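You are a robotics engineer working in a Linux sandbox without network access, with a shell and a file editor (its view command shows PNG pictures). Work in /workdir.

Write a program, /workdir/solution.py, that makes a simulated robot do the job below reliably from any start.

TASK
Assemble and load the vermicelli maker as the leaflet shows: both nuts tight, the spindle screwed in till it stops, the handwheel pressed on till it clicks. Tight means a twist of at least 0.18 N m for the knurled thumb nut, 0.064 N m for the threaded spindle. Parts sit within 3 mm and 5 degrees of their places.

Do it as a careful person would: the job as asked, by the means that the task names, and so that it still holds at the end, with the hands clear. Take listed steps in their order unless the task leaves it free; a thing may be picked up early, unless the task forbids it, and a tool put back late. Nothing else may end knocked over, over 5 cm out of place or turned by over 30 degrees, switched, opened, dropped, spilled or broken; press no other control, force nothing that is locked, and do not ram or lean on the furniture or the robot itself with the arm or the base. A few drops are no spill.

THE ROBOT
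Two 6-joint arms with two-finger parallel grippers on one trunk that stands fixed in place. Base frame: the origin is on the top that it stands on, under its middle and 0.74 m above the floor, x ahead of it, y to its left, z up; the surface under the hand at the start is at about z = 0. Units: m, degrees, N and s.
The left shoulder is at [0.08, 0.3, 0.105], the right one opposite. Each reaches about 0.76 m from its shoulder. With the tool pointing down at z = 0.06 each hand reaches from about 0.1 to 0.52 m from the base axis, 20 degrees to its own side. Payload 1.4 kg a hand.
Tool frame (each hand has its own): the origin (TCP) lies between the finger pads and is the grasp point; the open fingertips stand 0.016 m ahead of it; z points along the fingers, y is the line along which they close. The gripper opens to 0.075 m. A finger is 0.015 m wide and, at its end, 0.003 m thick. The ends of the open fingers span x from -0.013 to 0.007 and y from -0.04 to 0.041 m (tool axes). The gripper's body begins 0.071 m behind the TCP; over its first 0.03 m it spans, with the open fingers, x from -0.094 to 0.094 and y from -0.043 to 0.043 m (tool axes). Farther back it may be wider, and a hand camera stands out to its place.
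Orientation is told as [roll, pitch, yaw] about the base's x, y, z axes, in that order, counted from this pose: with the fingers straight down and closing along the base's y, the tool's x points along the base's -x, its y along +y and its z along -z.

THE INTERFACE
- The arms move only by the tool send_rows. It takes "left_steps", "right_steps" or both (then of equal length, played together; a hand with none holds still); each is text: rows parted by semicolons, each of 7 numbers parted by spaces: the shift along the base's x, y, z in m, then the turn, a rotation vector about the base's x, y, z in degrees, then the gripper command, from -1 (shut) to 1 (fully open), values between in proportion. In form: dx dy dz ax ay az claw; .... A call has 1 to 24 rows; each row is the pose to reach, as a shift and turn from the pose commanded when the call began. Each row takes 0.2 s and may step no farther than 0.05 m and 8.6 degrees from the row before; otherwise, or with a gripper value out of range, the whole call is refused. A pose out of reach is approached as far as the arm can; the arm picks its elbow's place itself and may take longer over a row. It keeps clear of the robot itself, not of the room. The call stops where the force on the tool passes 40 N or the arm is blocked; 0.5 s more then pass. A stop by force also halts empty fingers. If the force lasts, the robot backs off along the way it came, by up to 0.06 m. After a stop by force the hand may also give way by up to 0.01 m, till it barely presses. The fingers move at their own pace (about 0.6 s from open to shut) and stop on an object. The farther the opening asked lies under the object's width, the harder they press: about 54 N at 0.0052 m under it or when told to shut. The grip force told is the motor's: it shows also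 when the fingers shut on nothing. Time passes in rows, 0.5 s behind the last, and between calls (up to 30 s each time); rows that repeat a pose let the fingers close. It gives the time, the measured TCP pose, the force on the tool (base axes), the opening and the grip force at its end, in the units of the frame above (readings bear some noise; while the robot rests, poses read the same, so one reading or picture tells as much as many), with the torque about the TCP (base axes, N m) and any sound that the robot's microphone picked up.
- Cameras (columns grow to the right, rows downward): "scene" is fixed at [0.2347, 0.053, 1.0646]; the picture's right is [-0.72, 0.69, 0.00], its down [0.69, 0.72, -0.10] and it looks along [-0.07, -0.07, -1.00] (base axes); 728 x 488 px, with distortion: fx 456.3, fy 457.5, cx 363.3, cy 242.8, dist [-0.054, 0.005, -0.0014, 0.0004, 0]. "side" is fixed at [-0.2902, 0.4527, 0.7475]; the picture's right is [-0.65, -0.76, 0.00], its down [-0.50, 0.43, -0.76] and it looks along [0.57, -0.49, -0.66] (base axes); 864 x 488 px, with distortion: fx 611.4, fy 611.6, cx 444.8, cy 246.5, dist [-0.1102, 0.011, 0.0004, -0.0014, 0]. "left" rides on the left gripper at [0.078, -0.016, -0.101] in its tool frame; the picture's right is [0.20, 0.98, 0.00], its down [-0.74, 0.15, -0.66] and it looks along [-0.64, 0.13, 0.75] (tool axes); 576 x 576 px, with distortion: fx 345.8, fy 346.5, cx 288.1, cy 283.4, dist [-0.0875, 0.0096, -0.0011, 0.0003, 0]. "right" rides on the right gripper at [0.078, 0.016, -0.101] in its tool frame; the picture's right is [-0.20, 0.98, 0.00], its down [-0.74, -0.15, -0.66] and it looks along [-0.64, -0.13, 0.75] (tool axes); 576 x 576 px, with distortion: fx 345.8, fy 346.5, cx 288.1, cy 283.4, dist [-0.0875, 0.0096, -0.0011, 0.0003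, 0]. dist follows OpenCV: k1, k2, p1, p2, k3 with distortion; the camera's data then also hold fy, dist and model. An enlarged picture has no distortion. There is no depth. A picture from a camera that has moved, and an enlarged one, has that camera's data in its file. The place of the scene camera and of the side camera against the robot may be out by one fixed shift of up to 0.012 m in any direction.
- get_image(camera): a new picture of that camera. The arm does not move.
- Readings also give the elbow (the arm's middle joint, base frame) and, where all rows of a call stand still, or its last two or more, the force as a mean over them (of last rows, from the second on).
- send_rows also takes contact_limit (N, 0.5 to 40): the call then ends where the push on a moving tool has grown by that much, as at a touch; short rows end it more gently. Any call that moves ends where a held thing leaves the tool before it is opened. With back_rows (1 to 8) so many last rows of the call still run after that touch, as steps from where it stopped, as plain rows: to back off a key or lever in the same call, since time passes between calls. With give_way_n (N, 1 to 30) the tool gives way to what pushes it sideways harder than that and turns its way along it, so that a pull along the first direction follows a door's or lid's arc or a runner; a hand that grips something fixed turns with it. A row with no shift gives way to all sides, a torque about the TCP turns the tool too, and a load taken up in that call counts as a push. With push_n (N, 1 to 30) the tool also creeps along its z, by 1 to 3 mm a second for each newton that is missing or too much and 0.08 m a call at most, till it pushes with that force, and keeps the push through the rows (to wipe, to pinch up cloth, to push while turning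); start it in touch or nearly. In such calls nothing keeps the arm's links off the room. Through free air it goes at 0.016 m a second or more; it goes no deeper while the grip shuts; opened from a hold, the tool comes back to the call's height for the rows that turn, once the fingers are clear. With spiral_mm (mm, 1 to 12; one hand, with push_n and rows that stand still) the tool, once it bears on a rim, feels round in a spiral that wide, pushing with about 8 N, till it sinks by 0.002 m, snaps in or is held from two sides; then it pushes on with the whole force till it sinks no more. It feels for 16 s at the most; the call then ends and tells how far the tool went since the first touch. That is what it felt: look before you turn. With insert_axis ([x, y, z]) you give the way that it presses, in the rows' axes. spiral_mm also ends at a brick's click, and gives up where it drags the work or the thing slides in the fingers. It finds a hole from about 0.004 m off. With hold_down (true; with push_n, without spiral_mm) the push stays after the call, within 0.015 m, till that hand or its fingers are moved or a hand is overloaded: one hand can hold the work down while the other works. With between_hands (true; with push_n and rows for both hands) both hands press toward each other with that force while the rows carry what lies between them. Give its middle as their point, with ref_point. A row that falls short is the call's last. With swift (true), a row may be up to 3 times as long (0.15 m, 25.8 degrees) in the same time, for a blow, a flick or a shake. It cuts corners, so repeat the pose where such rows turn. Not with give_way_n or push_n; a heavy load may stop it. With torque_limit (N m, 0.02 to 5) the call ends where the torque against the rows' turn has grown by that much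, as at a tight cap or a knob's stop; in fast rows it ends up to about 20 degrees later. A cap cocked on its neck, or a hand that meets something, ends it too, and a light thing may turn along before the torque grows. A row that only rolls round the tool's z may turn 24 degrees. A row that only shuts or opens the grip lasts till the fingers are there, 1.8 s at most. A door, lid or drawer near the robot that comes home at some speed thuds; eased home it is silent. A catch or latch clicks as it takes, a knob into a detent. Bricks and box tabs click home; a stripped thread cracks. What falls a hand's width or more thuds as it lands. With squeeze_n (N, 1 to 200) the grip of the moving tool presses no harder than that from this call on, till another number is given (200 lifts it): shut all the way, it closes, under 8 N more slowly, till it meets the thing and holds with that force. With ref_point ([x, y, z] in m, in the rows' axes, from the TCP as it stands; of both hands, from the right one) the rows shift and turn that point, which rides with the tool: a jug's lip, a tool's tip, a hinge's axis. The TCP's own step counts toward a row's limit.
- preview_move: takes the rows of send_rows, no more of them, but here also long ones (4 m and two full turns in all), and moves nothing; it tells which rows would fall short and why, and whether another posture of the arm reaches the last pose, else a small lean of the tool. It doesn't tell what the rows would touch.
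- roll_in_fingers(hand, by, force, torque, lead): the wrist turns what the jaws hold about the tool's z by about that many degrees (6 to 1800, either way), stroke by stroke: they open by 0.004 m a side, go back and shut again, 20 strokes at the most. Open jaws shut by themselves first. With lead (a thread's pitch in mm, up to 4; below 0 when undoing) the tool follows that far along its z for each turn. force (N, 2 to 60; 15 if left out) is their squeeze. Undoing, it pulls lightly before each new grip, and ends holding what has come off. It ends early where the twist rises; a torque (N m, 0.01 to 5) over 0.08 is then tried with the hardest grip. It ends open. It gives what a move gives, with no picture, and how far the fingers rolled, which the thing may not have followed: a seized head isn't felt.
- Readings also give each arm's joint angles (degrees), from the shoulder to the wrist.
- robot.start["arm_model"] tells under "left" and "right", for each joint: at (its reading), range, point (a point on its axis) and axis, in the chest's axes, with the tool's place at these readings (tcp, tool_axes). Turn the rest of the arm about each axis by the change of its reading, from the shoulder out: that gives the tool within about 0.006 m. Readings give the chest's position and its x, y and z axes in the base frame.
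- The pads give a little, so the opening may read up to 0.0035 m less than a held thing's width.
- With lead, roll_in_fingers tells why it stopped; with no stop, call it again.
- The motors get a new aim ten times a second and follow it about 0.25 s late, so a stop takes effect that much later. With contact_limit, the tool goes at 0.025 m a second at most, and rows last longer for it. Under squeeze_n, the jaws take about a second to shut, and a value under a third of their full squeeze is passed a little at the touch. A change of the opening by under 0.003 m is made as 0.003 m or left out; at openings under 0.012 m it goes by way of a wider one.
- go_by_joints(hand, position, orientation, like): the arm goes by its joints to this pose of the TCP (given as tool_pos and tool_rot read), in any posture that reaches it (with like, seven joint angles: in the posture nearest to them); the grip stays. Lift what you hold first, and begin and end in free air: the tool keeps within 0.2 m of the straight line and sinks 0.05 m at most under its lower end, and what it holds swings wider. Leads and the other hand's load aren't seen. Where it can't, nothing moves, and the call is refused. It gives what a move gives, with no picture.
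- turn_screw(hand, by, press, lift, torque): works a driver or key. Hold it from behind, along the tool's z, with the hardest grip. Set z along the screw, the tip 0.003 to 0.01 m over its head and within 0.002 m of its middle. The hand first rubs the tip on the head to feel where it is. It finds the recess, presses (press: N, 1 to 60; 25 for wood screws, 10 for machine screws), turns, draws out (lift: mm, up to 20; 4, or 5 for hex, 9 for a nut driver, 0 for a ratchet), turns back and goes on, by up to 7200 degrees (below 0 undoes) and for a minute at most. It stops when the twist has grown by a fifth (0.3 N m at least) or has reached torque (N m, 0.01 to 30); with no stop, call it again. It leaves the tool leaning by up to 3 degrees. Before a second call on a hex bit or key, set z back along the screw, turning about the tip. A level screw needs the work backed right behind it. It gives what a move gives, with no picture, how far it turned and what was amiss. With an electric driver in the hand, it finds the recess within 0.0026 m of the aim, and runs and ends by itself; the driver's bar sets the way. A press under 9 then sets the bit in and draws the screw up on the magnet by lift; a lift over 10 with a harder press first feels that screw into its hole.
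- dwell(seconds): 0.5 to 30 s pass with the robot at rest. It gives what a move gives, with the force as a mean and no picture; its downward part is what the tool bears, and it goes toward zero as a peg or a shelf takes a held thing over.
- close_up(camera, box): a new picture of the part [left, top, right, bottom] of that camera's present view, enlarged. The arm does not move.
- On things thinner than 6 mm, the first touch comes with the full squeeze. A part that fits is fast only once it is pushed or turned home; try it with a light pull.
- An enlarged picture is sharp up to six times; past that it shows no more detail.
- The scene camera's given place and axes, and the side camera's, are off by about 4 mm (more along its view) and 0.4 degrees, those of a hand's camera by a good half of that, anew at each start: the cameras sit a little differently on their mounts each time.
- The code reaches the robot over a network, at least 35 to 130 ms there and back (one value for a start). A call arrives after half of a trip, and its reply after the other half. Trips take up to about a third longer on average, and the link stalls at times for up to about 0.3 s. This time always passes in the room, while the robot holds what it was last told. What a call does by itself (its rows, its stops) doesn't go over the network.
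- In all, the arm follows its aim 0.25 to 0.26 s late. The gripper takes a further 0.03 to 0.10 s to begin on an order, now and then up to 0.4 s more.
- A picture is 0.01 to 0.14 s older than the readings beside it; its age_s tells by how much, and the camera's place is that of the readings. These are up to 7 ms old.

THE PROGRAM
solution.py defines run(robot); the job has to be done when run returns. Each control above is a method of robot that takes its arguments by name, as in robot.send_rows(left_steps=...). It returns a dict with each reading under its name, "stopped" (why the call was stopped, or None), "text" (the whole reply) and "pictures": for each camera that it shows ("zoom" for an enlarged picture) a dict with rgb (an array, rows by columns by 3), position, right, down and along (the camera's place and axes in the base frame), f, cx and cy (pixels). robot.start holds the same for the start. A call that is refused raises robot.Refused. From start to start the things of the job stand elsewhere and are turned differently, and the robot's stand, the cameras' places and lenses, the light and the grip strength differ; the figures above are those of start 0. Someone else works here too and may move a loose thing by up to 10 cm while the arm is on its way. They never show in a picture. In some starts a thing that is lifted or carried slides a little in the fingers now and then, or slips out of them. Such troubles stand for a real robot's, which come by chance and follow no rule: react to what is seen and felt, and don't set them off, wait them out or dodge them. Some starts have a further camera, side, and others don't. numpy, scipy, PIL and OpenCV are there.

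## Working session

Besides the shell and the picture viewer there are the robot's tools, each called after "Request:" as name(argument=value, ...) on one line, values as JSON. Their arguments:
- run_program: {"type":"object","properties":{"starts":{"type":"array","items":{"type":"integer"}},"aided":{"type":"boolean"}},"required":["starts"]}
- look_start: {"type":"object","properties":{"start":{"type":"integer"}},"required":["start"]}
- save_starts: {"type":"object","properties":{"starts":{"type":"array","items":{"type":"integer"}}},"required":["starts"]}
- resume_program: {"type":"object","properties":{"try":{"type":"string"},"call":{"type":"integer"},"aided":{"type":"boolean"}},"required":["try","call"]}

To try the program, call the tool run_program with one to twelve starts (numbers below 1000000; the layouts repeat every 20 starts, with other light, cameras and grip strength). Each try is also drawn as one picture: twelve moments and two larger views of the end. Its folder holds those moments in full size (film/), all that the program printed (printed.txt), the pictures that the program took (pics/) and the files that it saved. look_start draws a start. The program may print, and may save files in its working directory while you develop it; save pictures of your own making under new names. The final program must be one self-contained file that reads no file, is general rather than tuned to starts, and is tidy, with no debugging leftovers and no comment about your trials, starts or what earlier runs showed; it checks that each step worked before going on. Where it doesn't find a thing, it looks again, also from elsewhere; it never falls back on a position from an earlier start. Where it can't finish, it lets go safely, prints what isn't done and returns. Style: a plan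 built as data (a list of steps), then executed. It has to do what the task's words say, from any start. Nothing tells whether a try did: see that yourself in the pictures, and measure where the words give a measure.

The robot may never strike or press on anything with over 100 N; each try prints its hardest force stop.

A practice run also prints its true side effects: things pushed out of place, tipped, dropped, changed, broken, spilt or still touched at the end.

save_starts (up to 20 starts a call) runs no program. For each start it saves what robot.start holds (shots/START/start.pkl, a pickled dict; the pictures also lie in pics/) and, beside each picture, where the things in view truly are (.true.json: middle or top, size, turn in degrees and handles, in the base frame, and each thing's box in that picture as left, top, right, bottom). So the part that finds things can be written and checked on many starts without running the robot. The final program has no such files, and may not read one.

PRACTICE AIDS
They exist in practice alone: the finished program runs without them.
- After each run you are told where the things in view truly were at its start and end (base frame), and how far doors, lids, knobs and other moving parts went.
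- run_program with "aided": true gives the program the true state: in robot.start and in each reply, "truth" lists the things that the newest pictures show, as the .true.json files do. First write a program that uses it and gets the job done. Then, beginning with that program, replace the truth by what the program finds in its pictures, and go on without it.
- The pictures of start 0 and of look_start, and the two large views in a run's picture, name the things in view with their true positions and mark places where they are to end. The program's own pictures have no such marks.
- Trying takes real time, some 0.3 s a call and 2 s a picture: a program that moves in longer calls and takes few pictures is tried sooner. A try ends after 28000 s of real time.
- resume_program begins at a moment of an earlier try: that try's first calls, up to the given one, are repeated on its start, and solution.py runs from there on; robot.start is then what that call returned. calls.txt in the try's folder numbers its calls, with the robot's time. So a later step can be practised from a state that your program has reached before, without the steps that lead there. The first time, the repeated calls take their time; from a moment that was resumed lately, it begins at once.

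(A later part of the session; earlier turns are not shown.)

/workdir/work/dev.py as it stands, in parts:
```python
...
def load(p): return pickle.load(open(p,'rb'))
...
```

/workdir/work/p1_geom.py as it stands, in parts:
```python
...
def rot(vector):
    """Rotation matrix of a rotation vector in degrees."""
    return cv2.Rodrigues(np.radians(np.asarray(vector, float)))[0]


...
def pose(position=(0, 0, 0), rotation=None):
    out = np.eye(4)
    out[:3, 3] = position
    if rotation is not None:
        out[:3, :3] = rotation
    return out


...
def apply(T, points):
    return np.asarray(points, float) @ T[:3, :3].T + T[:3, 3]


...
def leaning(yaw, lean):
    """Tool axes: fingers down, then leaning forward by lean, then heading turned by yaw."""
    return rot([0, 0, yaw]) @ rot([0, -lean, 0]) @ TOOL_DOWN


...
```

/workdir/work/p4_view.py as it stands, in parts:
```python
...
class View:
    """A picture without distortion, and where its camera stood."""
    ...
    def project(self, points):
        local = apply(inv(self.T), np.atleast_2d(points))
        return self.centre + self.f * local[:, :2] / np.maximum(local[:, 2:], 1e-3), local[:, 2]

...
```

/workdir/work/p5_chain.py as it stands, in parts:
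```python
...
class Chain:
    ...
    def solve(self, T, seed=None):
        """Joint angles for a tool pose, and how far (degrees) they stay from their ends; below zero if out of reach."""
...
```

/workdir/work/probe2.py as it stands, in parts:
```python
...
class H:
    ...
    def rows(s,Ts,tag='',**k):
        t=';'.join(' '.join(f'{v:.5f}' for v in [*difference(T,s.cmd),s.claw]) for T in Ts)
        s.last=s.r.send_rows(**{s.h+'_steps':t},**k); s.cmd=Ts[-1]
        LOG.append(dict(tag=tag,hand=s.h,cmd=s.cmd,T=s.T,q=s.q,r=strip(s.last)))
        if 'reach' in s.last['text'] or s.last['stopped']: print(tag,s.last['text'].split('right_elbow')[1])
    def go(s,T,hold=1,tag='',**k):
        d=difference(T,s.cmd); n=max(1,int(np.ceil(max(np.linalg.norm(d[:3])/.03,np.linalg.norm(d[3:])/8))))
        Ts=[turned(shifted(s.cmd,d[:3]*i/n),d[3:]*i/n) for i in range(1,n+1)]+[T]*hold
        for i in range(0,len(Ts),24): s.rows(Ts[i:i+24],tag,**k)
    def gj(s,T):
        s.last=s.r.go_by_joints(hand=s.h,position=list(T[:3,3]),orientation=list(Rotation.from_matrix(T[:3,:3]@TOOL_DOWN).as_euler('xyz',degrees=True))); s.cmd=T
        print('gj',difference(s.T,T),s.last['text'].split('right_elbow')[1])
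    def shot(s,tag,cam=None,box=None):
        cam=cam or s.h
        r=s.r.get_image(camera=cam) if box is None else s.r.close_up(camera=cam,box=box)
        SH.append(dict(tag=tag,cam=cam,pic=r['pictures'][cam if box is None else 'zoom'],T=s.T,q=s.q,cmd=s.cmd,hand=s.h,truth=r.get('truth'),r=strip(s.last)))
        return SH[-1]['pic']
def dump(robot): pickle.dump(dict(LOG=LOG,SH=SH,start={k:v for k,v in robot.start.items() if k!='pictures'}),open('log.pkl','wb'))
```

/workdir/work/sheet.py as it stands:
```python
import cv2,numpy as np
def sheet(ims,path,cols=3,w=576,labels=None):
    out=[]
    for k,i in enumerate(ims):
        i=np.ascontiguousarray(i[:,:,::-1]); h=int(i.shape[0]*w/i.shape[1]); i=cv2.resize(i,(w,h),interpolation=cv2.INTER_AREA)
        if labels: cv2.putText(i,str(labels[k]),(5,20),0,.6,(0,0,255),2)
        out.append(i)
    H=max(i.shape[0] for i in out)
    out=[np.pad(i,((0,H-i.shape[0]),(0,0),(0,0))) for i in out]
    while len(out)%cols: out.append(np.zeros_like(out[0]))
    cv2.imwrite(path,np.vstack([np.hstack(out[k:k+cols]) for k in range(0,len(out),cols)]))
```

```bash
cd /workdir/work; cat p4_view.py p5_chain.py dev.py probe2.py
```

```text
# ---------------------------------------------------------------- pictures and model fitting

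def camera_pose(picture):
    axes = np.array([picture["right"], picture["down"], picture["along"]], float).T
    return pose(picture["position"], Rotation.from_matrix(axes).as_matrix())


class View:
    """A picture without distortion, and where its camera stood."""

    def __init__(self, picture, place=None):
        self.T = camera_pose(picture) if place is None else place
        self.f, self.centre = float(picture["f"]), np.array([picture["cx"], picture["cy"]], float)
        self.rgb = np.ascontiguousarray(picture["rgb"], np.uint8)
        if picture.get("dist") is not None:
            lens = np.array([[self.f, 0, self.centre[0]], [0, picture.get("fy", self.f), self.centre[1]], [0, 0, 1]])
            ideal = lens.copy()
            ideal[1, 1] = self.f
            self.rgb = cv2.undistort(self.rgb, lens, np.array(picture["dist"], float), None, ideal)
        self.size = np.array(self.rgb.shape[1::-1])
        self.blurs = {}

    @property
    def eye(self):
        return self.T[:3, 3]

    def project(self, points):
        local = apply(inv(self.T), np.atleast_2d(points))
        return self.centre + self.f * local[:, :2] / np.maximum(local[:, 2:], 1e-3), local[:, 2]

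    def on_level(self, pixel, z):
        ray = self.T[:3, :3] @ np.append((np.asarray(pixel) - self.centre) / self.f, 1.0)
        return self.eye + ray * (z - self.eye[2]) / ray[2]

    def inside(self, pixels, margin=3):
        return np.all((pixels >= margin) & (pixels <= self.size - 1 - margin), axis=-1)

    def blurred(self, sigma):
        if sigma not in self.blurs:
            self.blurs[sigma] = cv2.GaussianBlur(self.rgb.astype(np.float32), (0, 0), sigma)
        return self.blurs[sigma]

    def sample(self, pixels, sigma=1.0):
        pixels = np.ascontiguousarray(pixels, np.float32)
        grid = pixels if pixels.ndim == 3 else pixels[None]
        values = cv2.remap(self.blurred(sigma), grid, None, cv2.INTER_LINEAR, borderMode=cv2.BORDER_REPLICATE)
        return values if pixels.ndim == 3 else values[0]


class Outline:
    """The visible edge points of a placed shape in one view: pixels, normals and how they move with the shape."""

    def __init__(self, shape, T, view, blockers=(), spacing=7.0):
        eye = apply(inv(T), view.eye)
        points, ways = shape.edges(eye, max(spacing * np.linalg.norm(eye) / view.f, 0.0008))
        seen = ~shape.hides(points, eye, -0.0003)
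        self.index = np.flatnonzero(seen)
        points, ways = apply(T, points[seen]), ways[seen] @ T[:3, :3].T
        pixels, depth = view.project(points)
        seen = view.inside(pixels) & (depth > 0.02)
        for other, place in blockers:
            back = inv(place)
            seen[seen] = ~other.hides(apply(back, points[seen]), apply(back, view.eye), 0.0003)
        self.index, self.points, self.pixels, depth = self.index[seen], points[seen], pixels[seen], depth[seen]
        along = view.project(self.points + 1e-4 * ways[seen])[0] - self.pixels
        along /= np.linalg.norm(along, axis=1, keepdims=True) + 1e-12
        self.normals = np.c_[-along[:, 1], along[:, 0]]
        slope = -np.sum(self.normals * (self.pixels - view.centre), axis=1)
        pull = (np.c_[view.f * self.normals, slope] / depth[:, None]) @ view.T[:3, :3].T
        self.jacobian = np.c_[pull, np.cross(self.points - T[:3, 3], pull)]
        self.view = view

    def profiles(self, reach, stride):
        """Edge strength across each point, at offsets from -reach to reach strides."""
        steps = np.arange(-reach - 1, reach + 2) * stride
        across = self.pixels[:, None] + steps[None, :, None] * self.normals[:, None]
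        along = 2.0 * stride * np.c_[self.normals[:, 1], -self.normals[:, 0]][:, None]
        colour = sum(self.view.sample(across + k * along, 0.9 * stride) for k in (-1, 0, 1)) / 3
        return np.linalg.norm(colour[:, 2:] - colour[:, :-2], axis=2)

    def match(self, reach, stride):
        """For each point the offset (pixels) to the likeliest edge, and how clear that edge is (0 to 1)."""
        strength = self.profiles(reach + 1, stride)
        before, here, after = strength[:, :-2], strength[:, 1:-1], strength[:, 2:]
        clear = np.where((here >= before) & (here > after), here ** 2 / (here ** 2 + 100.0), 0.0)
        steps = np.arange(-reach, reach + 1)
        best = np.argmax(clear * np.exp(-0.5 * (steps / (0.8 * reach)) ** 2), axis=1)
        row = np.arange(len(best))
        a, b, c = before[row, best], here[row, best], after[row, best]
        fine = np.clip(0.5 * (a - c) / np.minimum(a - 2 * b + c, -1e-6), -0.5, 0.5)
        return (steps[best] + fine) * stride, clear[row, best]

    def best_shift(self, radius):
        """The shift in pixels, within a radius, that lays the outline on the picture's edges."""
        scale = max(radius / 20.0, 1.5)
        small = cv2.resize(self.view.rgb, None, fx=1 / scale, fy=1 / scale, interpolation=cv2.INTER_AREA)
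        reach = int(np.ceil(radius / scale))
        maps = np.pad(edge_maps(small), ((0, 0), (reach + 1, reach + 1), (reach + 1, reach + 1)))
        total = np.zeros((2 * reach + 1, 2 * reach + 1), np.float32)
        cells = np.rint((self.pixels + 0.5) / scale - 0.5).astype(int) + 1
        for (u, v), k in zip(cells, direction_bins(self.normals)):
            total += maps[k, v:v + 2 * reach + 1, u:u + 2 * reach + 1]
        steps = np.arange(-reach, reach + 1)
        total *= 1 - 0.1 * (steps[:, None] ** 2 + steps ** 2) / reach ** 2
        v, u = np.unravel_index(np.argmax(total), total.shape)
        return np.array([steps[u], steps[v]]) * scale


def direction_bins(normals):
    return np.rint(np.arctan2(normals[:, 1], normals[:, 0]) / np.pi * 8).astype(int) % 8


def edge_maps(rgb):
    """For eight directions, how clearly (0 to 1) each pixel lies on an edge across that direction."""
    image = cv2.GaussianBlur(rgb.astype(np.float32), (0, 0), 0.7)
    gx, gy = cv2.Sobel(image, -1, 1, 0) / 4, cv2.Sobel(image, -1, 0, 1) / 4
    xx, xy, yy = (gx * gx).sum(axis=2), (gx * gy).sum(axis=2), (gy * gy).sum(axis=2)
    maps = []
    for t in np.arange(8) * np.pi / 8:
        power = np.cos(t) ** 2 * xx + 2 * np.cos(t) * np.sin(t) * xy + np.sin(t) ** 2 * yy
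        maps.append(power / (xx + yy + 200.0) * (power / (xx + yy + 1e-3)) ** 3)
    return np.array(maps, np.float32)


def stiffness(shift, turn, axes=None):
    """A prior on a pose from its spreads (m, degrees; one number or three along the given axes)."""
    axes = np.eye(3) if axes is None else axes[:3, :3]
    out = np.zeros((6, 6))
    out[:3, :3] = axes @ np.diag(np.ones(3) / np.square(shift)) @ axes.T
    out[3:, 3:] = axes @ np.diag(np.ones(3) / np.square(np.radians(turn))) @ axes.T
    return out


class Fit:
    """A fitted pose, with the share of the outline that lies on edges and the information that the fit holds."""

    def __init__(self, T, score, count, information):
        self.T, self.score, self.count, self.information = T, score, count, information


def fit(shape, guess, views, prior, blockers=(), search=0.0, coarse=3):
    """Lay a shape on the edges in the views, starting from a guess that may be off by search (m) across the view."""
    T = guess.copy()
    if search:
        first = Outline(shape, T, views[0], blockers)
        if len(first.pixels) >= 10:
            depth = np.median(views[0].project(first.points)[1])
            shift = first.best_shift(search * views[0].f / depth) * depth / views[0].f
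            T = shifted(T, views[0].T[:3, :2] @ shift)
    information, score, count = np.zeros((6, 6)), 0.0, 0
    for stride in [s for s in (4.0, 3.0, 2.0) if s <= coarse for _ in range(3)] + [1.0] * 4:
        outlines = [o for o in (Outline(shape, T, view, blockers) for view in views) if len(o.pixels)]
        count = sum(len(o.pixels) for o in outlines)
        if count < 10:
            return Fit(guess, 0.0, count, np.zeros((6, 6)))
        offset, clear = np.hstack([o.match(4, stride) for o in outlines])
        J = np.vstack([o.jacobian for o in outlines])
        away = np.r_[T[:3, 3] - guess[:3, 3], np.radians(rotvec(T[:3, :3] @ guess[:3, :3].T))]
        step = np.zeros(6)
        for width in (3.0, 2.0, 1.2, 1.0):
            weight = clear / (1 + ((offset - J @ step) / (width * stride)) ** 2) ** 2 / (2.0 * stride) ** 2
            information = J.T @ (weight[:, None] * J)
            step = np.linalg.solve(information + prior, J.T @ (weight * offset) - prior @ away)
        T = turned(shifted(T, step[:3]), np.degrees(step[3:]))
        score = float(np.mean(clear * np.exp(-0.5 * ((offset - J @ step) / 1.3) ** 2)))
    return Fit(T, score, count, information)


# ---------------------------------------------------------------- arm kinematics

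class Chain:
    """The six joints of one arm (degrees), from the model that the robot tells at the start."""

    JOINTS = [0, 1, 3, 4, 5, 6]

    def __init__(self, start, side):
        model = start["arm_model"][side]
        chest = pose(start["chest position"], np.array(start["chest axes"], float).T)
        self.rest = np.array(model["at"], float)[self.JOINTS]
        self.low, self.high = np.array(model["range"], float)[self.JOINTS].T
        self.points = apply(chest, np.array(model["point"])[self.JOINTS])
        self.axes = np.array([chest[:3, :3] @ unit(model["axis"][j]) for j in self.JOINTS])
        self.tool = chest @ pose(model["tcp"], Rotation.from_matrix(np.array(model["tool_axes"]).T).as_matrix())
        self.base = self.points[0]

    def links(self, q):
        """The tool's pose, and each joint's point and axis."""
        R, t, points, axes = np.eye(3), np.zeros(3), [], []
        for point, axis, turn in zip(self.points, self.axes, q - self.rest):
            points.append(R @ point + t)
            axes.append(R @ axis)
            R = R @ rot(axis * turn)
            t = points[-1] - R @ point
        return pose(t, R) @ self.tool, np.array(points), np.array(axes)

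    def forward(self, q):
        return self.links(q)[0]

    def jacobian(self, q):
        """The tool's pose, and its shift (m) and turn (degrees) per degree of each joint."""
        T, points, axes = self.links(q)
        return T, np.r_[np.radians(np.cross(axes, T[:3, 3] - points)).T, axes.T]

    def solve(self, T, seed=None):
        """Joint angles for a tool pose, and how far (degrees) they stay from their ends; below zero if out of reach."""
        if seed is None:
            wrist = apply(T, [-0.044, 0, -0.17]) - self.base
            seed = np.array([np.degrees(np.arctan2(wrist[1], wrist[0])) * np.sign(self.axes[0][2]), 10, 90, 60, 90, 0])
        q = np.array(seed, float)
        scale = np.array([300.0] * 3 + [1.0] * 3)
        for _ in range(25):
            now, J = self.jacobian(q)
            miss = scale * difference(T, now)
            if np.abs(miss).max() < 0.003:
                return q, float(min((q - self.low).min(), (self.high - q).min(), q[2] - 25))
            J = scale[:, None] * J
            step = np.linalg.solve(J.T @ J + 1e-3 * np.eye(6), J.T @ miss)
            q += step * min(1.0, 30 / np.abs(step).max())
        return q, -90.0


def difference(a, b):
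    """Shift (m) and turn (degrees) that lead from pose b to pose a."""
    return np.r_[a[:3, 3] - b[:3, 3], np.degrees(cv2.Rodrigues(a[:3, :3] @ b[:3, :3].T)[0].ravel())]
import glob,pickle,json,sys
for f in sorted(glob.glob('/workdir/work/p[0-9]_*.py')):
    exec(compile(open(f).read(),f,'exec'))
from sheet import sheet
np.set_printoptions(precision=4,suppress=True,linewidth=170)
def load(p): return pickle.load(open(p,'rb'))
def draw(view,items,blockers=(),img=None):
    im=view.rgb.copy() if img is None else img
    for k,(sh,T) in enumerate(items):
        o=Outline(sh,T,view,blockers,spacing=5)
        for u,v in o.pixels: cv2.circle(im,(int(u*16),int(v*16)),12,[(255,0,255),(0,255,255),(255,0,0),(0,255,0)][k%4],-1,cv2.LINE_AA,4)
    return im
def fit_dims(make,dims,free,items,iters=6,strides=(3,2,2,1,1,1),sig=2.0):
    """items: list of [T, views, prior, blockers]"""
    dims=dict(dims); d0=dict(dims)
    for it,stride in enumerate(strides):
        n=len(free); A=np.eye(n)/sig**2; b=-np.array([dims[k]-d0[k] for k in free])/sig**2
        sh=make(**dims); sc=[]
        for item in items:
            T,views,prior,bl=item
            F=fit(sh,T,views,prior,bl,coarse=stride); item[0]=T=F.T; sc.append(round(F.score,2))
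            Js=[];offs=[];cl=[]
            for v in views:
                o=Outline(sh,T,v,bl)
                if not len(o.pixels): continue
                off,c=o.match(4,float(stride))
                eye=apply(inv(T),v.eye); st=max(7*np.linalg.norm(eye)/v.f,0.0008)
                P0=sh.edges(eye,st)[0]; cols=[]
                for k in free:
                    for e in (1e-4,-1e-4):
                        P1=make(**{**dims,k:dims[k]+e}).edges(eye,st)[0]
                        if len(P1)==len(P0): break
                    dP=((P1-P0)/e)[o.index]@T[:3,:3].T
                    cols.append(np.sum(dP*o.jacobian[:,:3],1))
                Js.append(np.c_[np.array(cols).T,o.jacobian]); offs.append(off); cl.append(c)
            J=np.vstack(Js); off=np.hstack(offs); w=np.hstack(cl)/(1+(off/(2.5*stride))**2)**2/4
            Hh=J.T@(w[:,None]*J); g=J.T@(w*off); Hp=np.linalg.inv(Hh[n:,n:]+prior)
            A+=Hh[:n,:n]-Hh[:n,n:]@Hp@Hh[n:,:n]; b+=g[:n]-Hh[:n,n:]@Hp@g[n:]
        s=np.linalg.solve(A,b)
        for k,x in zip(free,s): dims[k]+=x
    sd=np.sqrt(np.diag(np.linalg.inv(A)))
    print({k:f'{dims[k]:.2f}+-{e:.2f}' for k,e in zip(free,sd)},sc)
    return dims
import pickle,time,os
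np.set_printoptions(precision=4,suppress=True,linewidth=170)
LOG=[];SH=[]
def strip(r): return {k:v for k,v in r.items() if k not in('pictures','truth','arm_model')}
class H:
    def __init__(s,robot,hand):
        s.r=robot; s.h=hand; s.last=robot.start; s.claw=1.; s.ch=Chain(robot.start,hand); s.cmd=s.T
    @property
    def T(s): return pose(s.last[s.h+'_tool_pos'],Rotation.from_euler('xyz',s.last[s.h+'_tool_rot'],degrees=True).as_matrix()@TOOL_DOWN)
    @property
    def q(s): return np.array(s.last[s.h+'_joint angles'])[Chain.JOINTS]
    def rows(s,Ts,tag='',**k):
        t=';'.join(' '.join(f'{v:.5f}' for v in [*difference(T,s.cmd),s.claw]) for T in Ts)
        s.last=s.r.send_rows(**{s.h+'_steps':t},**k); s.cmd=Ts[-1]
        LOG.append(dict(tag=tag,hand=s.h,cmd=s.cmd,T=s.T,q=s.q,r=strip(s.last)))
        if 'reach' in s.last['text'] or s.last['stopped']: print(tag,s.last['text'].split('right_elbow')[1])
    def go(s,T,hold=1,tag='',**k):
        d=difference(T,s.cmd); n=max(1,int(np.ceil(max(np.linalg.norm(d[:3])/.03,np.linalg.norm(d[3:])/8))))
        Ts=[turned(shifted(s.cmd,d[:3]*i/n),d[3:]*i/n) for i in range(1,n+1)]+[T]*hold
        for i in range(0,len(Ts),24): s.rows(Ts[i:i+24],tag,**k)
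    def gj(s,T):
        s.last=s.r.go_by_joints(hand=s.h,position=list(T[:3,3]),orientation=list(Rotation.from_matrix(T[:3,:3]@TOOL_DOWN).as_euler('xyz',degrees=True))); s.cmd=T
        print('gj',difference(s.T,T),s.last['text'].split('right_elbow')[1])
    def shot(s,tag,cam=None,box=None):
        cam=cam or s.h
        r=s.r.get_image(camera=cam) if box is None else s.r.close_up(camera=cam,box=box)
        SH.append(dict(tag=tag,cam=cam,pic=r['pictures'][cam if box is None else 'zoom'],T=s.T,q=s.q,cmd=s.cmd,hand=s.h,truth=r.get('truth'),r=strip(s.last)))
        return SH[-1]['pic']
def dump(robot): pickle.dump(dict(LOG=LOG,SH=SH,start={k:v for k,v in robot.start.items() if k!='pictures'}),open('log.pkl','wb'))
```

```bash
cd /workdir/work; cat t_stand.py t_parts.py t_cal.py; cat ../solution.py | tail -50
```

```text
from dev import *
S=load('../runs/004_start6/shots.pkl')
def stand(bx=60,by=85,bz=12,py=60,pr=7,sh=142,sr=4,top=163,tr=2.9,ro=35,ri=29,rh=22,z0=38,z1=46,z2=52,ax=13,ay=72):
    s=Shape().block((-bx,-by,0),(bx,by,bz))
    s.tube(z0,z1,ro,rh).tube(z1,z2,ro,ri).ring(z2,ro).ring(z2,ri).ring(z1,ri).ring(z1,rh).ring(z0,rh).ring(z0,ro)
    for k in (-1,1):
        at=(0,k*py)
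        s.tube(bz,sh,pr,at=at).limb(z1,sh,pr,at).ring(sh,pr,at).tube(sh,top-1,sr,at=at).limb(sh,top-1,sr,at).ring(top,tr,at)
        s.block((-ax,min(k*33,k*ay),z0),(ax,max(k*33,k*ay),z1),edges=False)
    return s
T0=pose([.21,-.055,0])
groups=[[18,19,20],[21,22,23],[32,33,34],[35,36,37],[38,39,40]]
items=[]
for g in groups:
    V=[View(S[i]['pic']) for i in g]
    pr=stiffness(.02,5)
    F=fit(stand(),T0,V[:1],pr,search=.03); F=fit(stand(),F.T,V[:1],pr)
    print(F.score,F.T[:3,3]-T0[:3,3],rotvec(F.T))
    items.append([F.T,V,pr,()])
import inspect
d={k:v.default for k,v in inspect.signature(stand).parameters.items()}
free='bz py pr sh sr tr ro ri rh z0 z1 z2'.split()
if __name__=='__main__':
  for _ in range(2): d=fit_dims(stand,d,free,items,strides=(4,3,3,2,2,1,1))
  for T,*_ in items: print(T[:3,3]-T0[:3,3],rotvec(T))
  sheet([draw(items[a][1][b],[(stand(**d),items[a][0])]) for a,b in [(0,0),(0,1),(2,0),(3,1),(4,0),(4,2)]],'a.png',cols=3)
from dev import *
import inspect, t_stand as ts
S=ts.S
d=dict(ts.d); d.update(py=58,sh=141,ro=36,ri=29.1,rh=20.9,z0=40,z1=50,z2=56)
its=[[T,V,p,b] for T,V,p,b in ts.items]
for _ in range(2): d=fit_dims(ts.stand,d,'bx by bz pr sh sr tr ro ri rh z0 z1 z2'.split(),its,strides=(4,3,2,1,1))
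for T,*_ in its: print(T[:3,3]-ts.T0[:3,3],rotvec(T))
corr={'side':ts.T0@inv(its[0][0]),'scene':ts.T0@inv(its[1][0])}
def V(i):
    v=View(S[i]['pic']); v.T=corr.get(S[i]['cam'],np.eye(4))@v.T; return v
def die(r=28.5,ri=25.5,h=18,fl=4,rb=28): return Shape().tube(0,h,r,ri).tube(0,fl,r).ring(h,r).ring(h,ri).ring(fl,ri).ring(0,rb).limb(2,h,r)
def barrel(r=25,ri=22.5,h=68): return Shape().round(0,h,r,ri).ring(0,ri)
def dough(r=21,h=58,rt=20.5,rb=20.5): return Shape().tube(.5,h-.5,r-.3).limb(2,h-2,r).ring(h,rt).ring(0,rb)
def piston(r=21.5,h=10,rs=8,H=23): return Shape().round(0,h,r).round(h,H,rs)
def bar(L=75,W=14,t=10,rb=11,rh=6.2,H=16,rp=4.6,py=58):
    s=Shape().block((-W,-L,0),(W,L,t)).round(t,H,rb,rh)
    return s.ring(t,rp,(0,py)).ring(t,rp,(0,-py))
def nut(r=13.6,H=16,z=4,rh=3.6,rc=8): return Shape().round(z,H,r,rh).round(0,z,rc)
def spindle(rr=6,z0=62,z1=78,r=12.6,rp=5,H=94,rt=3.4,hz=30,hr=17,hi=6.5,rtop=12):
    return Shape().tube(0,z0,rr).limb(hz,z0,rr).tube(z0,z1,r-.6).limb(z0,z1,r).ring(z0,r).ring(z1,rtop).tube(z1,H-3,rp).limb(z1,H-3,rp).ring(H,rt).ring(z1,rp).round(0,hz,hr,hi)
def wheel(R=37.5,r=4.5,z=4.5,rh=11,H=26): return Shape().hoop(z,R,r).tube(0,H,rh).limb(10,H,rh).ring(H,rh-.2)
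jobs=[(die,[.2,.122,.008],0,[[2],[3]],'ri fl rb'),(barrel,[.184,.263,.008],0,[[5]],'ri'),(dough,[.308,.266,.008],0,[[6],[7]],'rt rb'),(piston,[.327,.156,.008],0,[[9]],'h rs'),
(bar,[.379,-.255,.016],4,[[10],[11]],'t rb rh H rp py W'),(nut,[.176,-.295,.008],0,[[12],[13]],'r z rh rc'),(spindle,[.27,-.35,.008],0,[[14],[15],[24,25],[26,27],[28,29]],'rr z0 z1 r rp rt hz hr hi rtop'),(wheel,[.287,-.214,.008],0,[[16],[17],[30,31]],'R r z rh')]
ims=[]
for mk,p,yaw,gs,free in jobs:
    dd={k:v.default for k,v in inspect.signature(mk).parameters.items()}
    items=[]
    for g in gs:
        Vs=[V(i) for i in g]; hand=S[g[0]]['cam']=='right'
        pr=stiffness(.01,2) if hand else stiffness(.001,.3)
        F=fit(mk(),pose(p,rot([0,0,yaw])),Vs[:1],pr,search=.02 if hand else .004)
        items.append([F.T,Vs,pr,()])
    print(mk.__name__)
    for _ in range(2): dd=fit_dims(mk,dd,free.split(),items,strides=(4,3,2,1,1))
    print([(T[:3,3]-p).round(4) for T,*_ in items])
    for T,Vs,*_ in (items[:1] if mk is not spindle else items[:1]+items[3:4]):
        im=draw(Vs[-1],[(mk(**dd),T)]); h,w=im.shape[:2]; ims.append(im[:,(w-h)//2:(w+h)//2])
sheet(ims,'a.png',cols=3,w=486)
from dev import *
def stand():
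    s=Shape().block((-59.4,-84.4,0),(59.4,84.4,12.5))
    s.tube(40,50,35.9,20.8).tube(50,56,35.9,29).ring(56,35.9).ring(56,29).ring(50,29).ring(50,20.8).ring(40,20.8).ring(40,35.9)
    for k in (-1,1):
        at=(0,k*58)
        s.tube(12,141,7,at=at).limb(50,141,7,at).ring(141,7,at).tube(141,162,4,at=at).limb(141,162,4,at).ring(163,3,at)
        s.block((-13,min(k*33,k*72),40),(13,max(k*33,k*72),50),edges=False)
    return s
ST=stand(); out={}
import time
for st,S0 in((6,[.21,-.055,0]),(13,[.31,-.005,0]),(2,[.31,-.105,0])):
    D=load(f'../runs/005_start{st}/log.pkl'); T0=pose(S0); rows=[]
    for s in D['SH']:
        v=View(s['pic']); t=time.time()
        F=fit(ST,T0,[v],stiffness(.03,5),search=.035); F=fit(ST,F.T,[v],stiffness(.03,5),coarse=2)
        true=T0@inv(F.T)@s['T']; e=difference(true,s['T']); Rm=s['T'][:3,:3]
        rows.append(dict(hand=s['hand'],q=s['q'],T=s['T'],true=true,score=F.score,n=F.count,tag=s['tag'],cmd=s['cmd'],info=F.information,FT=F.T,cam=v.T))
        if st==6: print(s['hand'][0],s['tag'].ljust(4),f'{F.score:.2f}',F.count,s['q'].round(0),(e[:3]*1e3).round(1),e[3:].round(2),(e[3:]@Rm).round(2),f'{time.time()-t:.2f}')
    out[st]=(rows,D['start'])
    if st==6 or st==2:
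        for j in range(6):
            ch=Chain(D['start'],'right'); L=[l for l in D['LOG'] if l['tag']==f'j{j}']
            print(j,' '.join(f"{(l['q']-ch.solve(l['cmd'])[0])[j]:.1f}" for l in L))
pickle.dump(out,open('cal.pkl','wb'))
LOG=[];SH=[]
def strip(r): return {k:v for k,v in r.items() if k not in('pictures','truth','arm_model')}
class H:
    def __init__(s,robot,hand):
        s.r=robot; s.h=hand; s.last=robot.start; s.claw=1.; s.ch=Chain(robot.start,hand); s.cmd=s.T
    @property
    def T(s): return pose(s.last[s.h+'_tool_pos'],Rotation.from_euler('xyz',s.last[s.h+'_tool_rot'],degrees=True).as_matrix()@TOOL_DOWN)
    @property
    def q(s): return np.array(s.last[s.h+'_joint angles'])[Chain.JOINTS]
    def rows(s,Ts,tag='',**k):
        t=';'.join(' '.join(f'{v:.5f}' for v in [*difference(T,s.cmd),s.claw]) for T in Ts)
        s.last=s.r.send_rows(**{s.h+'_steps':t},**k); s.cmd=Ts[-1]
        LOG.append(dict(tag=tag,hand=s.h,cmd=s.cmd,T=s.T,q=s.q,r=strip(s.last)))
        if 'reach' in s.last['text'] or s.last['stopped']: print(tag,s.last['text'].split('right_elbow')[1])
    def go(s,T,hold=1,tag='',**k):
        d=difference(T,s.cmd); n=max(1,int(np.ceil(max(np.linalg.norm(d[:3])/.03,np.linalg.norm(d[3:])/8))))
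        Ts=[turned(shifted(s.cmd,d[:3]*i/n),d[3:]*i/n) for i in range(1,n+1)]+[T]*hold
        for i in range(0,len(Ts),24): s.rows(Ts[i:i+24],tag,**k)
    def gj(s,T):
        s.last=s.r.go_by_joints(hand=s.h,position=list(T[:3,3]),orientation=list(Rotation.from_matrix(T[:3,:3]@TOOL_DOWN).as_euler('xyz',degrees=True))); s.cmd=T
        print('gj',difference(s.T,T),s.last['text'].split('right_elbow')[1])
    def shot(s,tag,cam=None,box=None):
        cam=cam or s.h
        r=s.r.get_image(camera=cam) if box is None else s.r.close_up(camera=cam,box=box)
        SH.append(dict(tag=tag,cam=cam,pic=r['pictures'][cam if box is None else 'zoom'],T=s.T,q=s.q,cmd=s.cmd,hand=s.h,truth=r.get('truth'),r=strip(s.last)))
        return SH[-1]['pic']
def dump(robot): pickle.dump(dict(LOG=LOG,SH=SH,start={k:v for k,v in robot.start.items() if k!='pictures'}),open('log.pkl','wb'))
def run(robot):
    R=H(robot,'right'); L=H(robot,'left')
    rng=np.random.default_rng(1)
    for A,sg in((R,-1),):
        A.go(pose([.36,.3*sg,.2],leaning(0,25))); A.gj(pose([.2,.3*sg,.24],leaning(0,30)))
    T0=pose([.27,-.08,.24],leaning(30,35)); R.go(T0)
    W=np.array([.4,.5,.5,.7,.6,.5])
    def dither(q,amp,n,rep,sg,end):
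        Ts=[]
        for k in range(n): Ts+=[R.ch.forward(q+W*sg*(amp+(end-amp)*k/n)*(-1)**k)]*rep
        R.rows(Ts+[R.ch.forward(q)],'d')
    for name,amp,n,rep,sg,end in [('a',2,10,1,[1,1,1,1,1,1],0),('a',2,20,1,[1,1,1,1,1,1],.5),('b',2,10,1,[1,1,-1,1,1,1],0),('b',2,20,1,[1,1,-1,1,1,1],.5),('c',2,20,1,[1,1,-1,-1,1,1],.5),('d',1.5,10,2,[1,1,-1,1,1,1],.3),('e',3,20,1,[1,1,-1,1,1,1],.5),('f',1.3,20,1,[1,1,-1,1,1,1],.5)]:
        E=[];Q=[]
        for k in range(12):
            T=shifted(T0,rng.uniform(-.01,.01,3)); R.go(T,hold=0); q=R.ch.solve(T)[0]; dither(q,amp,n,rep,np.array(sg),end); E.append(difference(R.T,T)); Q.append(R.ch.solve(R.T)[0]-q)
        E=np.array(E); print(name,amp,n,'mean',(E.mean(0)*1e3)[:3].round(2),'sd',(E.std(0)*[1e3,1e3,1e3,1,1,1]).round(2),np.std(Q,0).round(2))
    for name,amp,n in [('ramp',2,4),('ramp slow',2,10)]:
        E=[]
        for k in range(10):
            T=shifted(T0,rng.uniform(-.01,.01,3)); q=R.ch.solve(T)[0]; sg=np.array([1,1,-1,1,1,1])
            R.rows([R.ch.forward(q-sg*W*amp*2)]*2+[R.ch.forward(q-sg*W*amp*2*(1-i/n)) for i in range(1,n+1)]); E.append(difference(R.T,T))
        E=np.array(E); print(name,'mean',(E.mean(0)*[1e3,1e3,1e3,1,1,1]).round(2),'sd',(E.std(0)*[1e3,1e3,1e3,1,1,1]).round(2))
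    dump(robot)
```

View /workdir/start0/pics/000_side.png

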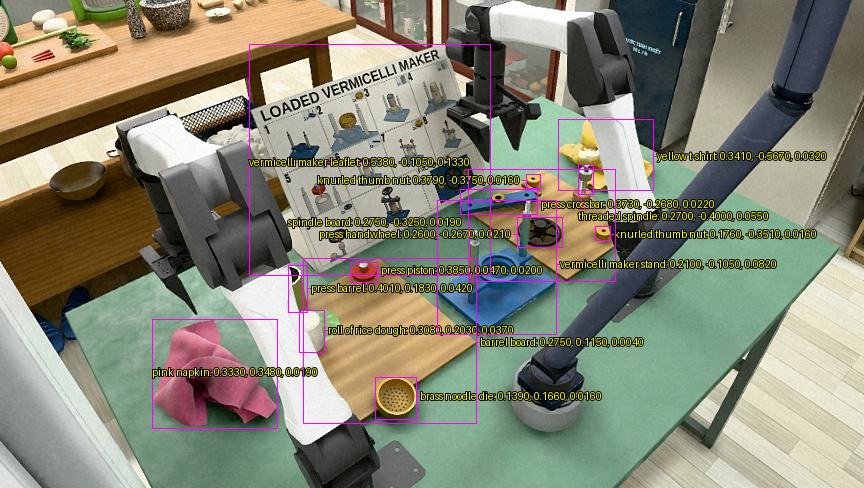

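View /workdir/start0/pics/000_scene.png

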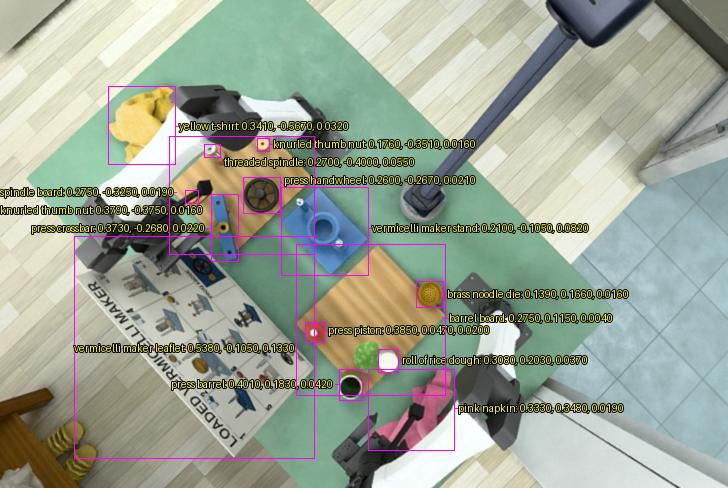

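```bash
cd /workdir; head -c 6000 work/all.txt; ls shots/0 shots/0/pics; python3 -c "
import json;d=json.load(open('shots/0/pics/'+sorted(__import__('os').listdir('shots/0/pics'))[-1]));print(json.dumps(d)[:3000])"
```

```text
== start 0 [0.2347, 0.053, 1.0646] [-0.2902, 0.4527, 0.7475]
   barrel board [0.275, 0.115, 0.004] [0.225, 0.26, 0.008] -90.0 0
   brass noodle die [0.139, 0.166, 0.016] [0.057, 0.057, 0.018] 49.0 15
   knurled thumb nut [0.176, -0.351, 0.016] [0.028, 0.028, 0.016] -153.0 0
   knurled thumb nut [0.379, -0.375, 0.016] [0.028, 0.028, 0.016] 40.0 0
   pink napkin [0.333, 0.348, 0.019] None None None
   press barrel [0.401, 0.183, 0.042] [0.05, 0.05, 0.068] 113.0 0
   press crossbar [0.373, -0.268, 0.022] [0.15, 0.028, 0.016] 59.0 6
   press handwheel [0.26, -0.267, 0.021] [0.084, 0.084, 0.026] -90.0 0
   press piston [0.385, 0.047, 0.02] [0.043, 0.043, 0.023] 135.0 0
   roll of rice dough [0.308, 0.203, 0.037] [0.042, 0.042, 0.058] 88.0 0
   spindle board [0.275, -0.325, 0.019] [0.225, 0.26, 0.038] -90.0 0
   threaded spindle [0.27, -0.4, 0.055] [0.026, 0.026, 0.094] -90.0 0
   vermicelli maker leaflet [0.538, -0.105, 0.133] [0.42, 0.193, 0.265] -90.0 0
   vermicelli maker stand [0.21, -0.105, 0.082] [0.17, 0.12, 0.163] -90.0 0
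   yellow t-shirt [0.341, -0.567, 0.032] None None None
== start 1 [0.0345, -0.0215, 1.0471] [1.3842, -0.1999, 1.3936]
   barrel board [0.325, 0.165, 0.004] [0.225, 0.26, 0.008] -90.0 0
   brass noodle die [0.378, 0.289, 0.015] [0.057, 0.057, 0.018] 175.0 12
   knurled thumb nut [0.2, -0.177, 0.016] [0.028, 0.028, 0.016] -38.0 0
   knurled thumb nut [0.462, -0.177, 0.012] [0.028, 0.028, 0.016] 146.0 52
   lower tier board [0.525, 0.365, -0.191] [0.225, 0.26, 0.008] -90.0 0
   pink napkin [0.383, 0.398, 0.019] None None None
   press barrel [0.262, 0.125, 0.042] [0.05, 0.05, 0.068] -164.0 0
   press crossbar [0.427, -0.376, 0.016] [0.15, 0.028, 0.016] -178.0 0
   press handwheel [0.324, -0.218, 0.021] [0.084, 0.084, 0.026] 46.0 0
   press piston [0.33, 0.095, 0.02] [0.043, 0.043, 0.023] -175.0 0
   roll of rice dough [0.519, 0.248, 0.021] [0.042, 0.042, 0.058] 83.0 90
   spindle board [0.325, -0.275, 0.019] [0.225, 0.26, 0.038] -90.0 0
   threaded spindle [0.32, -0.35, 0.055] [0.026, 0.026, 0.094] -90.0 0
   vermicelli maker leaflet [0.588, -0.055, 0.133] [0.42, 0.193, 0.265] -90.0 0
   vermicelli maker stand [0.26, -0.055, 0.082] [0.17, 0.12, 0.163] -90.0 0
   yellow t-shirt [0.391, -0.517, 0.032] None None None
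== start 2 [0.074, 0.2055, 1.0308] [-0.2698, -0.7681, 1.0737]
   barrel board [0.375, 0.115, 0.004] [0.225, 0.26, 0.008] -90.0 0
   brass noodle die [0.28, 0.064, 0.017] [0.057, 0.057, 0.018] -122.0 0
   knurled thumb nut [0.272, -0.232, 0.016] [0.028, 0.028, 0.016] -9.0 0
   knurled thumb nut [0.284, -0.447, 0.009] [0.028, 0.028, 0.016] 25.0 10
   pink napkin [0.433, 0.349, 0.02] None None None
   press barrel [0.262, 0.239, 0.039] [0.05, 0.05, 0.068] 67.0 14
   press crossbar [0.465, -0.325, 0.024] [0.15, 0.028, 0.016] -90.0 0
   press handwheel [0.36, -0.267, 0.021] [0.084, 0.084, 0.026] -90.0 0
   press piston [0.354, 0.157, 0.02] [0.043, 0.043, 0.023] 12.0 0
   roll of rice dough [0.518, 0.301, 0.021] [0.042, 0.042, 0.058] -6.0 89
   spindle board [0.375, -0.325, 0.019] [0.225, 0.26, 0.038] -90.0 0
   threaded spindle [0.37, -0.4, 0.055] [0.026, 0.026, 0.094] -90.0 0
   vermicelli maker leaflet [0.628, -0.048, 0.133] [0.42, 0.193, 0.265] -88.0 0
   vermicelli maker stand [0.31, -0.105, 0.082] [0.17, 0.12, 0.163] -90.0 0
   yellow t-shirt [0.441, -0.567, 0.032] None None None
== start 3 [0.2606, 0.0986, 1.0215] [-0.0041, -0.4441, 0.8705]
   barrel board [0.375, 0.163, 0.004] [0.225, 0.26, 0.008] -91.0 0
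   brass noodle die [0.344, 0.108, 0.017] [0.057, 0.057, 0.018] -27.0 0
   knurled thumb nut [0.316, -0.372, 0.016] [0.028, 0.028, 0.016] 153.0 0
   knurled thumb nut [0.422, -0.317, 0.016] [0.028, 0.028, 0.016] -98.0 0
   pink napkin [0.433, 0.398, 0.019] None None None
   press barrel [0.225, 0.245, 0.038] [0.05, 0.05, 0.068] 2.0 12
   press crossbar [0.465, -0.275, 0.024] [0.15, 0.028, 0.016] -90.0 0
   press handwheel [0.382, -0.232, 0.021] [0.084, 0.084, 0.026] 116.0 0
   press piston [0.494, 0.036, 0.016] [0.043, 0.043, 0.023] -50.0 15
   roll of rice dough [0.48, 0.273, 0.037] [0.042, 0.042, 0.058] -100.0 0
   spindle board [0.375, -0.275, 0.019] [0.225, 0.26, 0.038] -90.0 0
   threaded spindle [0.37, -0.35, 0.055] [0.026, 0.026, 0.094] -90.0 0
   vermicelli maker leaflet [0.638, -0.055, 0.133] [0.42, 0.193, 0.265] -90.0 0
   vermicelli maker stand [0.31, -0.055, 0.082] [0.17, 0.12, 0.163] -90.0 0
   yellow t-shirt [0.441, -0.517, 0.032] None None None
== start 4 [0.2322, 0.1084, 1.0412] [-0.2248, 0.6249, 1.0836]
   barrel board [0.329, 0.165, 0.004] [0.225, 0.26, 0.008] -92.0 0
   brass noodle die [0.479, 0.255, 0.014] [0.057, 0.057, 0.018] 147.0 11
   knurled thumb nut [0.238, -0.244, 0.016] [0.028, 0.028, 0.016] 69.0 0
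   knurled thumb nut [0.432, -0.365, 0.016] [0.028, 0.028, 0.016] 96.0 0
   pink napkin [0.383, 0.398, 0.019] None None None
   press barrel [0.237, 0.105, 0.042] [0.05, 0.05, 0.068] 44.0 0
   press crossbar [0.421, -0.188, 0.019] [0.15, 0.028, 0.016] -89.0 6
   press handwheel [0.332, -0.251, 0.021] [0.084, 0.084, 0.026] 14.0 0
   press piston [0.41, 0.08, 0.02] [0.043, 0.043, 0.023] -97.0 0
   roll of rice dough [0.346, 0.192, 0.037] [0.042, 0.042, 0.058] 141.0 0
   spindle board [0.325, -0.275, 0.019] [0.225, 0.26, 0.038] -90.0 0
   threaded spindle [0.32, -0.35, 0.055] [0.026, 0.026, 0.094] -90.0 0
   vermicelli maker leaflet [0.579, -0.084, 0.133] [0.42, 0.193, 0.265] -91.0 0
   vermicelli maker stand [0.26, -0.055, 0.082] [0.17, 0.12, 0.163] -90.0 0
   yellow t-shirt [0.391, -0.517, 0.032] None None None
== start 5 [0.3103, 0.1143, 1.0458] [-0.5757, 0.946, 1.1172]
   barrel board [0.381, 0.115, 0.004] [0.225, 0.26, 0.008] -87.0 0
   brass noodle die [0.52, 0.179, 0.015] [0.057, 0.057, 0.018] -16.0 12
   knurled thumb nut [0.285, -0.4, 0.016] [0.028, 0.028, 0.016] -90.0 0
   knurled thumb nut [0.285, -0.227, 0.016] [0.028, 0.028, 0.016] -118.0 0
   pink napkin [0.433, 0.348, 0.019] None None None
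   press barrel [0.266, 0.185,shots/0:
pics
start.pkl

shots/0/pics:
000_left.json
000_left.png
000_left.true.json
000_right.json
000_right.png
000_right.true.json
000_scene.json
000_scene.png
000_scene.true.json
000_side.json
000_side.png
000_side.true.json
{"time_s": 0.0, "things": [{"name": "brass noodle die", "centre": [0.139, 0.166, 0.016], "size": [0.057, 0.057, 0.018], "yaw": 49.0, "tilt": 15, "foot_top_z": [-0.003, 0.035], "box": [375, 377, 416, 419]}, {"name": "press barrel", "centre": [0.401, 0.183, 0.042], "size": [0.05, 0.05, 0.068], "yaw": 113.0, "tilt": 0, "foot_top_z": [0.008, 0.076], "box": [288, 265, 307, 312]}, {"name": "roll of rice dough", "centre": [0.308, 0.203, 0.037], "size": [0.042, 0.042, 0.058], "yaw": 88.0, "tilt": 0, "foot_top_z": [0.008, 0.066], "box": [299, 310, 324, 352]}, {"name": "press piston", "centre": [0.385, 0.047, 0.02], "size": [0.043, 0.043, 0.023], "yaw": 135.0, "tilt": 0, "foot_top_z": [0.008, 0.031], "box": [351, 262, 377, 282]}, {"name": "press crossbar", "centre": [0.373, -0.268, 0.022], "size": [0.15, 0.028, 0.016], "yaw": 59.0, "tilt": 6, "foot_top_z": [0.007, 0.037], "box": [460, 189, 537, 214]}, {"name": "knurled thumb nut", "centre": [0.176, -0.351, 0.016], "size": [0.028, 0.028, 0.016], "yaw": -153.0, "tilt": 0, "foot_top_z": [0.008, 0.024], "box": [595, 226, 610, 240]}, {"name": "knurled thumb nut", "centre": [0.379, -0.375, 0.016], "size": [0.028, 0.028, 0.016], "yaw": 40.0, "tilt": 0, "foot_top_z": [0.008, 0.024], "box": [526, 174, 540, 188]}, {"name": "threaded spindle", "centre": [0.27, -0.4, 0.055], "size": [0.026, 0.026, 0.094], "yaw": -90.0, "tilt": 0, "foot_top_z": [0.008, 0.102], "box": [578, 164, 593, 194]}, {"name": "press handwheel", "centre": [0.26, -0.267, 0.021], "size": [0.084, 0.084, 0.026], "yaw": -90.0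, "tilt": 0, "foot_top_z": [0.008, 0.034], "box": [517, 217, 562, 247]}, {"name": "pink napkin", "centre": [0.333, 0.348, 0.019], "corners": [[0.291, 0.406, 0.001], [0.24, 0.302, 0.01], [0.459, 0.298, 0.006], [0.452, 0.376, 0.009]], "top_z": 0.062, "own_corners": [[0.314, 0.292, 0.001], [0.227, 0.324, 0.017], [0.283, 0.393, 0.001], [0.459, 0.298, 0.006]], "lies_open": 0.26, "box": [152, 319, 277, 428]}, {"name": "spindle board", "centre": [0.275, -0.325, 0.019], "size": [0.225, 0.26, 0.038], "yaw": -90.0, "tilt": 0, "foot_top_z": [0.0, 0.038], "box": [468, 169, 615, 281]}, {"name": "vermicelli maker leaflet", "centre": [0.538, -0.105, 0.133], "size": [0.42, 0.193, 0.265], "yaw": -90.0, "tilt": 0, "foot_top_z": [0.0, 0.265], "box": [249, 44, 490, 275]}, {"name": "barrel board", "centre": [0.275, 0.115, 0.004], "size": [0.225, 0.26, 0.008], "yaw": -90.0, "tilt": 0, "foot_top_z": [0.0, 0.008], "box": [303, 258, 476, 423]}, {"name": "vermicelli maker stand", "centre": [0.21, -0.105, 0.082], "size": [0.17, 0.12, 0.163], "yaw": -90.0, "tilt": 0, "foot_top_z": [0.0, 0.163], "box": [437, 200, 556, 334]}, {"name": "yellow t-shirt", "centre": [0.341, -0.567, 0.032], "corners": [[0.247, -0.625, 0.008], [0.412, -0.651, 0.012], [0.438, -0.526, 0.003], [0.3, -0.457, 0.012]], "top_z": 0.112, "own_corners": [[0.239, -0.594, 0.002], [0.328, -0.609, 0.001], [0.414, -0.639, 0.003], [0.303, -0.474, 0.001]], "lies_open": 0.23, "neck": [0.437, -0.533, 0
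```

```bash
cd /workdir; ls runs; ls runs/006*/ runs/006*/pics | head -60; cat work/t_g3.py; cat work/sheet.py; python3 - <<'E'
import pickle,numpy as np
np.set_printoptions(precision=3,suppress=True,linewidth=170)
s=pickle.load(open('/workdir/shots/0/start.pkl','rb'))
print(s.keys()); print(s['arm_model']['right'])
D=pickle.load(open('/workdir/runs/006_start6/log.pkl','rb'))
for x in D['SH']: print(x['tag'],x['cam'],x['hand'],x['T'][:3,3],x['r'].get('right_finger_gap'),x['pic']['f'])
E
```

```text
002_start0
003_start0
004_start6
005_start13
005_start2
005_start6
006_start13
007_start13
runs/006_start13/:
calls.txt
film
film.png
pics
printed.txt
solution.py

runs/006_start13/pics:
000_left.json
000_left.png
000_right.json
000_right.png
000_scene.json
000_scene.png
000_side.json
000_side.png
011_left.json
011_left.png
012_right.json
012_right.png
014_left.json
014_left.png
015_right.json
015_right.png
018_left.json
018_left.png
019_right.json
019_right.png
from dev import *
fs=sorted(glob.glob('../runs/006_start13/pics/0*_left.png'))[1:]
ims=[]
for f,yaw in zip(fs,(0,90,90)):
    p=json.load(open(f[:-3]+'json')); p['rgb']=cv2.imread(f)[:,:,::-1]; v=View(p)
    T=pose([.17,-.1,.15],leaning(yaw,0)); im=(255*(v.rgb/255.)**.55).astype(np.uint8)
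    ims.append(im[::-1,::-1])
sheet(ims,'a.png',cols=3)
import cv2,numpy as np
def sheet(ims,path,cols=3,w=576,labels=None):
    out=[]
    for k,i in enumerate(ims):
        i=np.ascontiguousarray(i[:,:,::-1]); h=int(i.shape[0]*w/i.shape[1]); i=cv2.resize(i,(w,h),interpolation=cv2.INTER_AREA)
        if labels: cv2.putText(i,str(labels[k]),(5,20),0,.6,(0,0,255),2)
        out.append(i)
    H=max(i.shape[0] for i in out)
    out=[np.pad(i,((0,H-i.shape[0]),(0,0),(0,0))) for i in out]
    while len(out)%cols: out.append(np.zeros_like(out[0]))
    cv2.imwrite(path,np.vstack([np.hstack(out[k:k+cols]) for k in range(0,len(out),cols)]))
dict_keys(['stopped', 'text', 'clock', 'left_tool_pos', 'left_tool_rot', 'left_ft_force', 'left_moment', 'left_finger_gap', 'left_grasp_force', 'left_joint angles', 'left_elbow', 'right_tool_pos', 'right_tool_rot', 'right_ft_force', 'right_moment', 'right_finger_gap', 'right_grasp_force', 'right_joint angles', 'right_elbow', 'chest position', 'chest axes', 'pictures', 'arm_model'])
{'at': [0.57, 26.3, 0.0, 73.68, 81.62, 89.58, 0.57], 'range': [[-148.0, 173.0], [-88.0, 118.0], [0.0, 0.0], [2.0, 175.0], [-88.0, 88.0], [2.0, 178.0], [-118.0, 118.0]], 'point': [[0.06, -0.3, -0.0409], [0.08, -0.2998, 0.0], [0.08, -0.2998, 0.0], [0.197, -0.2986, 0.2367], [0.4487, -0.2961, 0.2533], [0.4861, -0.2958, 0.1783], [0.4456, -0.2959, 0.1441]], 'axis': [[0.0, 0.0, 1.0], [-0.0099, 1.0, 0.0], [0.0, 0.0, 0.0], [-0.0099, 1.0, 0.0], [-0.0099, 1.0, 0.0], [-0.9996, -0.0099, 0.0279], [-0.028, 0.007, -0.9996]], 'slides': [False, False, False, False, False, False, False], 'tcp': [0.3979, -0.295, 0.0144], 'tool_axes': [[-0.9996, 0.0, 0.028], [0.0002, 1.0, 0.007], [-0.028, 0.007, -0.9996]]}Traceback (most recent call last):
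  File "<stdin>", line 5, in <module>
FileNotFoundError: [Errno 2] No such file or directory: '/workdir/runs/006_start6/log.pkl'
```

```bash
cd /workdir/work; cat p1_geom.py p4_view.py p5_chain.py probe2.py - > ../solution.py <<'E'
def zoom(A,robot,cam,tag,point,half):
    v=View(robot.start['pictures'][cam]); px,d=v.project(point); h=half*v.f/d[0]; u,w=px[0]
    A.shot(tag,cam,[int(u-h*1.4),int(w-h),int(u+h*1.4),int(w+h)])
def run(robot):
    R=H(robot,'right'); L=H(robot,'left')
    for A,sg in((R,-1),(L,1)):
        A.go(pose([.36,.3*sg,.2],leaning(0,25))); A.gj(pose([.2,.3*sg,.24],leaning(0,30)))
    for k,(p,yaw,lean,roll) in enumerate([([.3,.03,.25],55,90,0),([.3,.03,.25],55,90,90),([.3,.03,.25],55,90,-90),([.3,.03,.25],55,90,45),([.3,.03,.25],55,90,-45)]):
        T=pose(p,leaning(yaw,lean)@rot([0,0,roll])); print(R.ch.solve(T))
        R.go(T)
        for claw in ((1,-1) if k==0 else (1,)):
            R.claw=claw; R.rows([T]*5)
            for cam in ('scene','side'): zoom(R,robot,cam,f'{k} {claw}',apply(R.T,[0,0,-.05]),.11)
    dump(robot)
E
```

```text
(no output)
```

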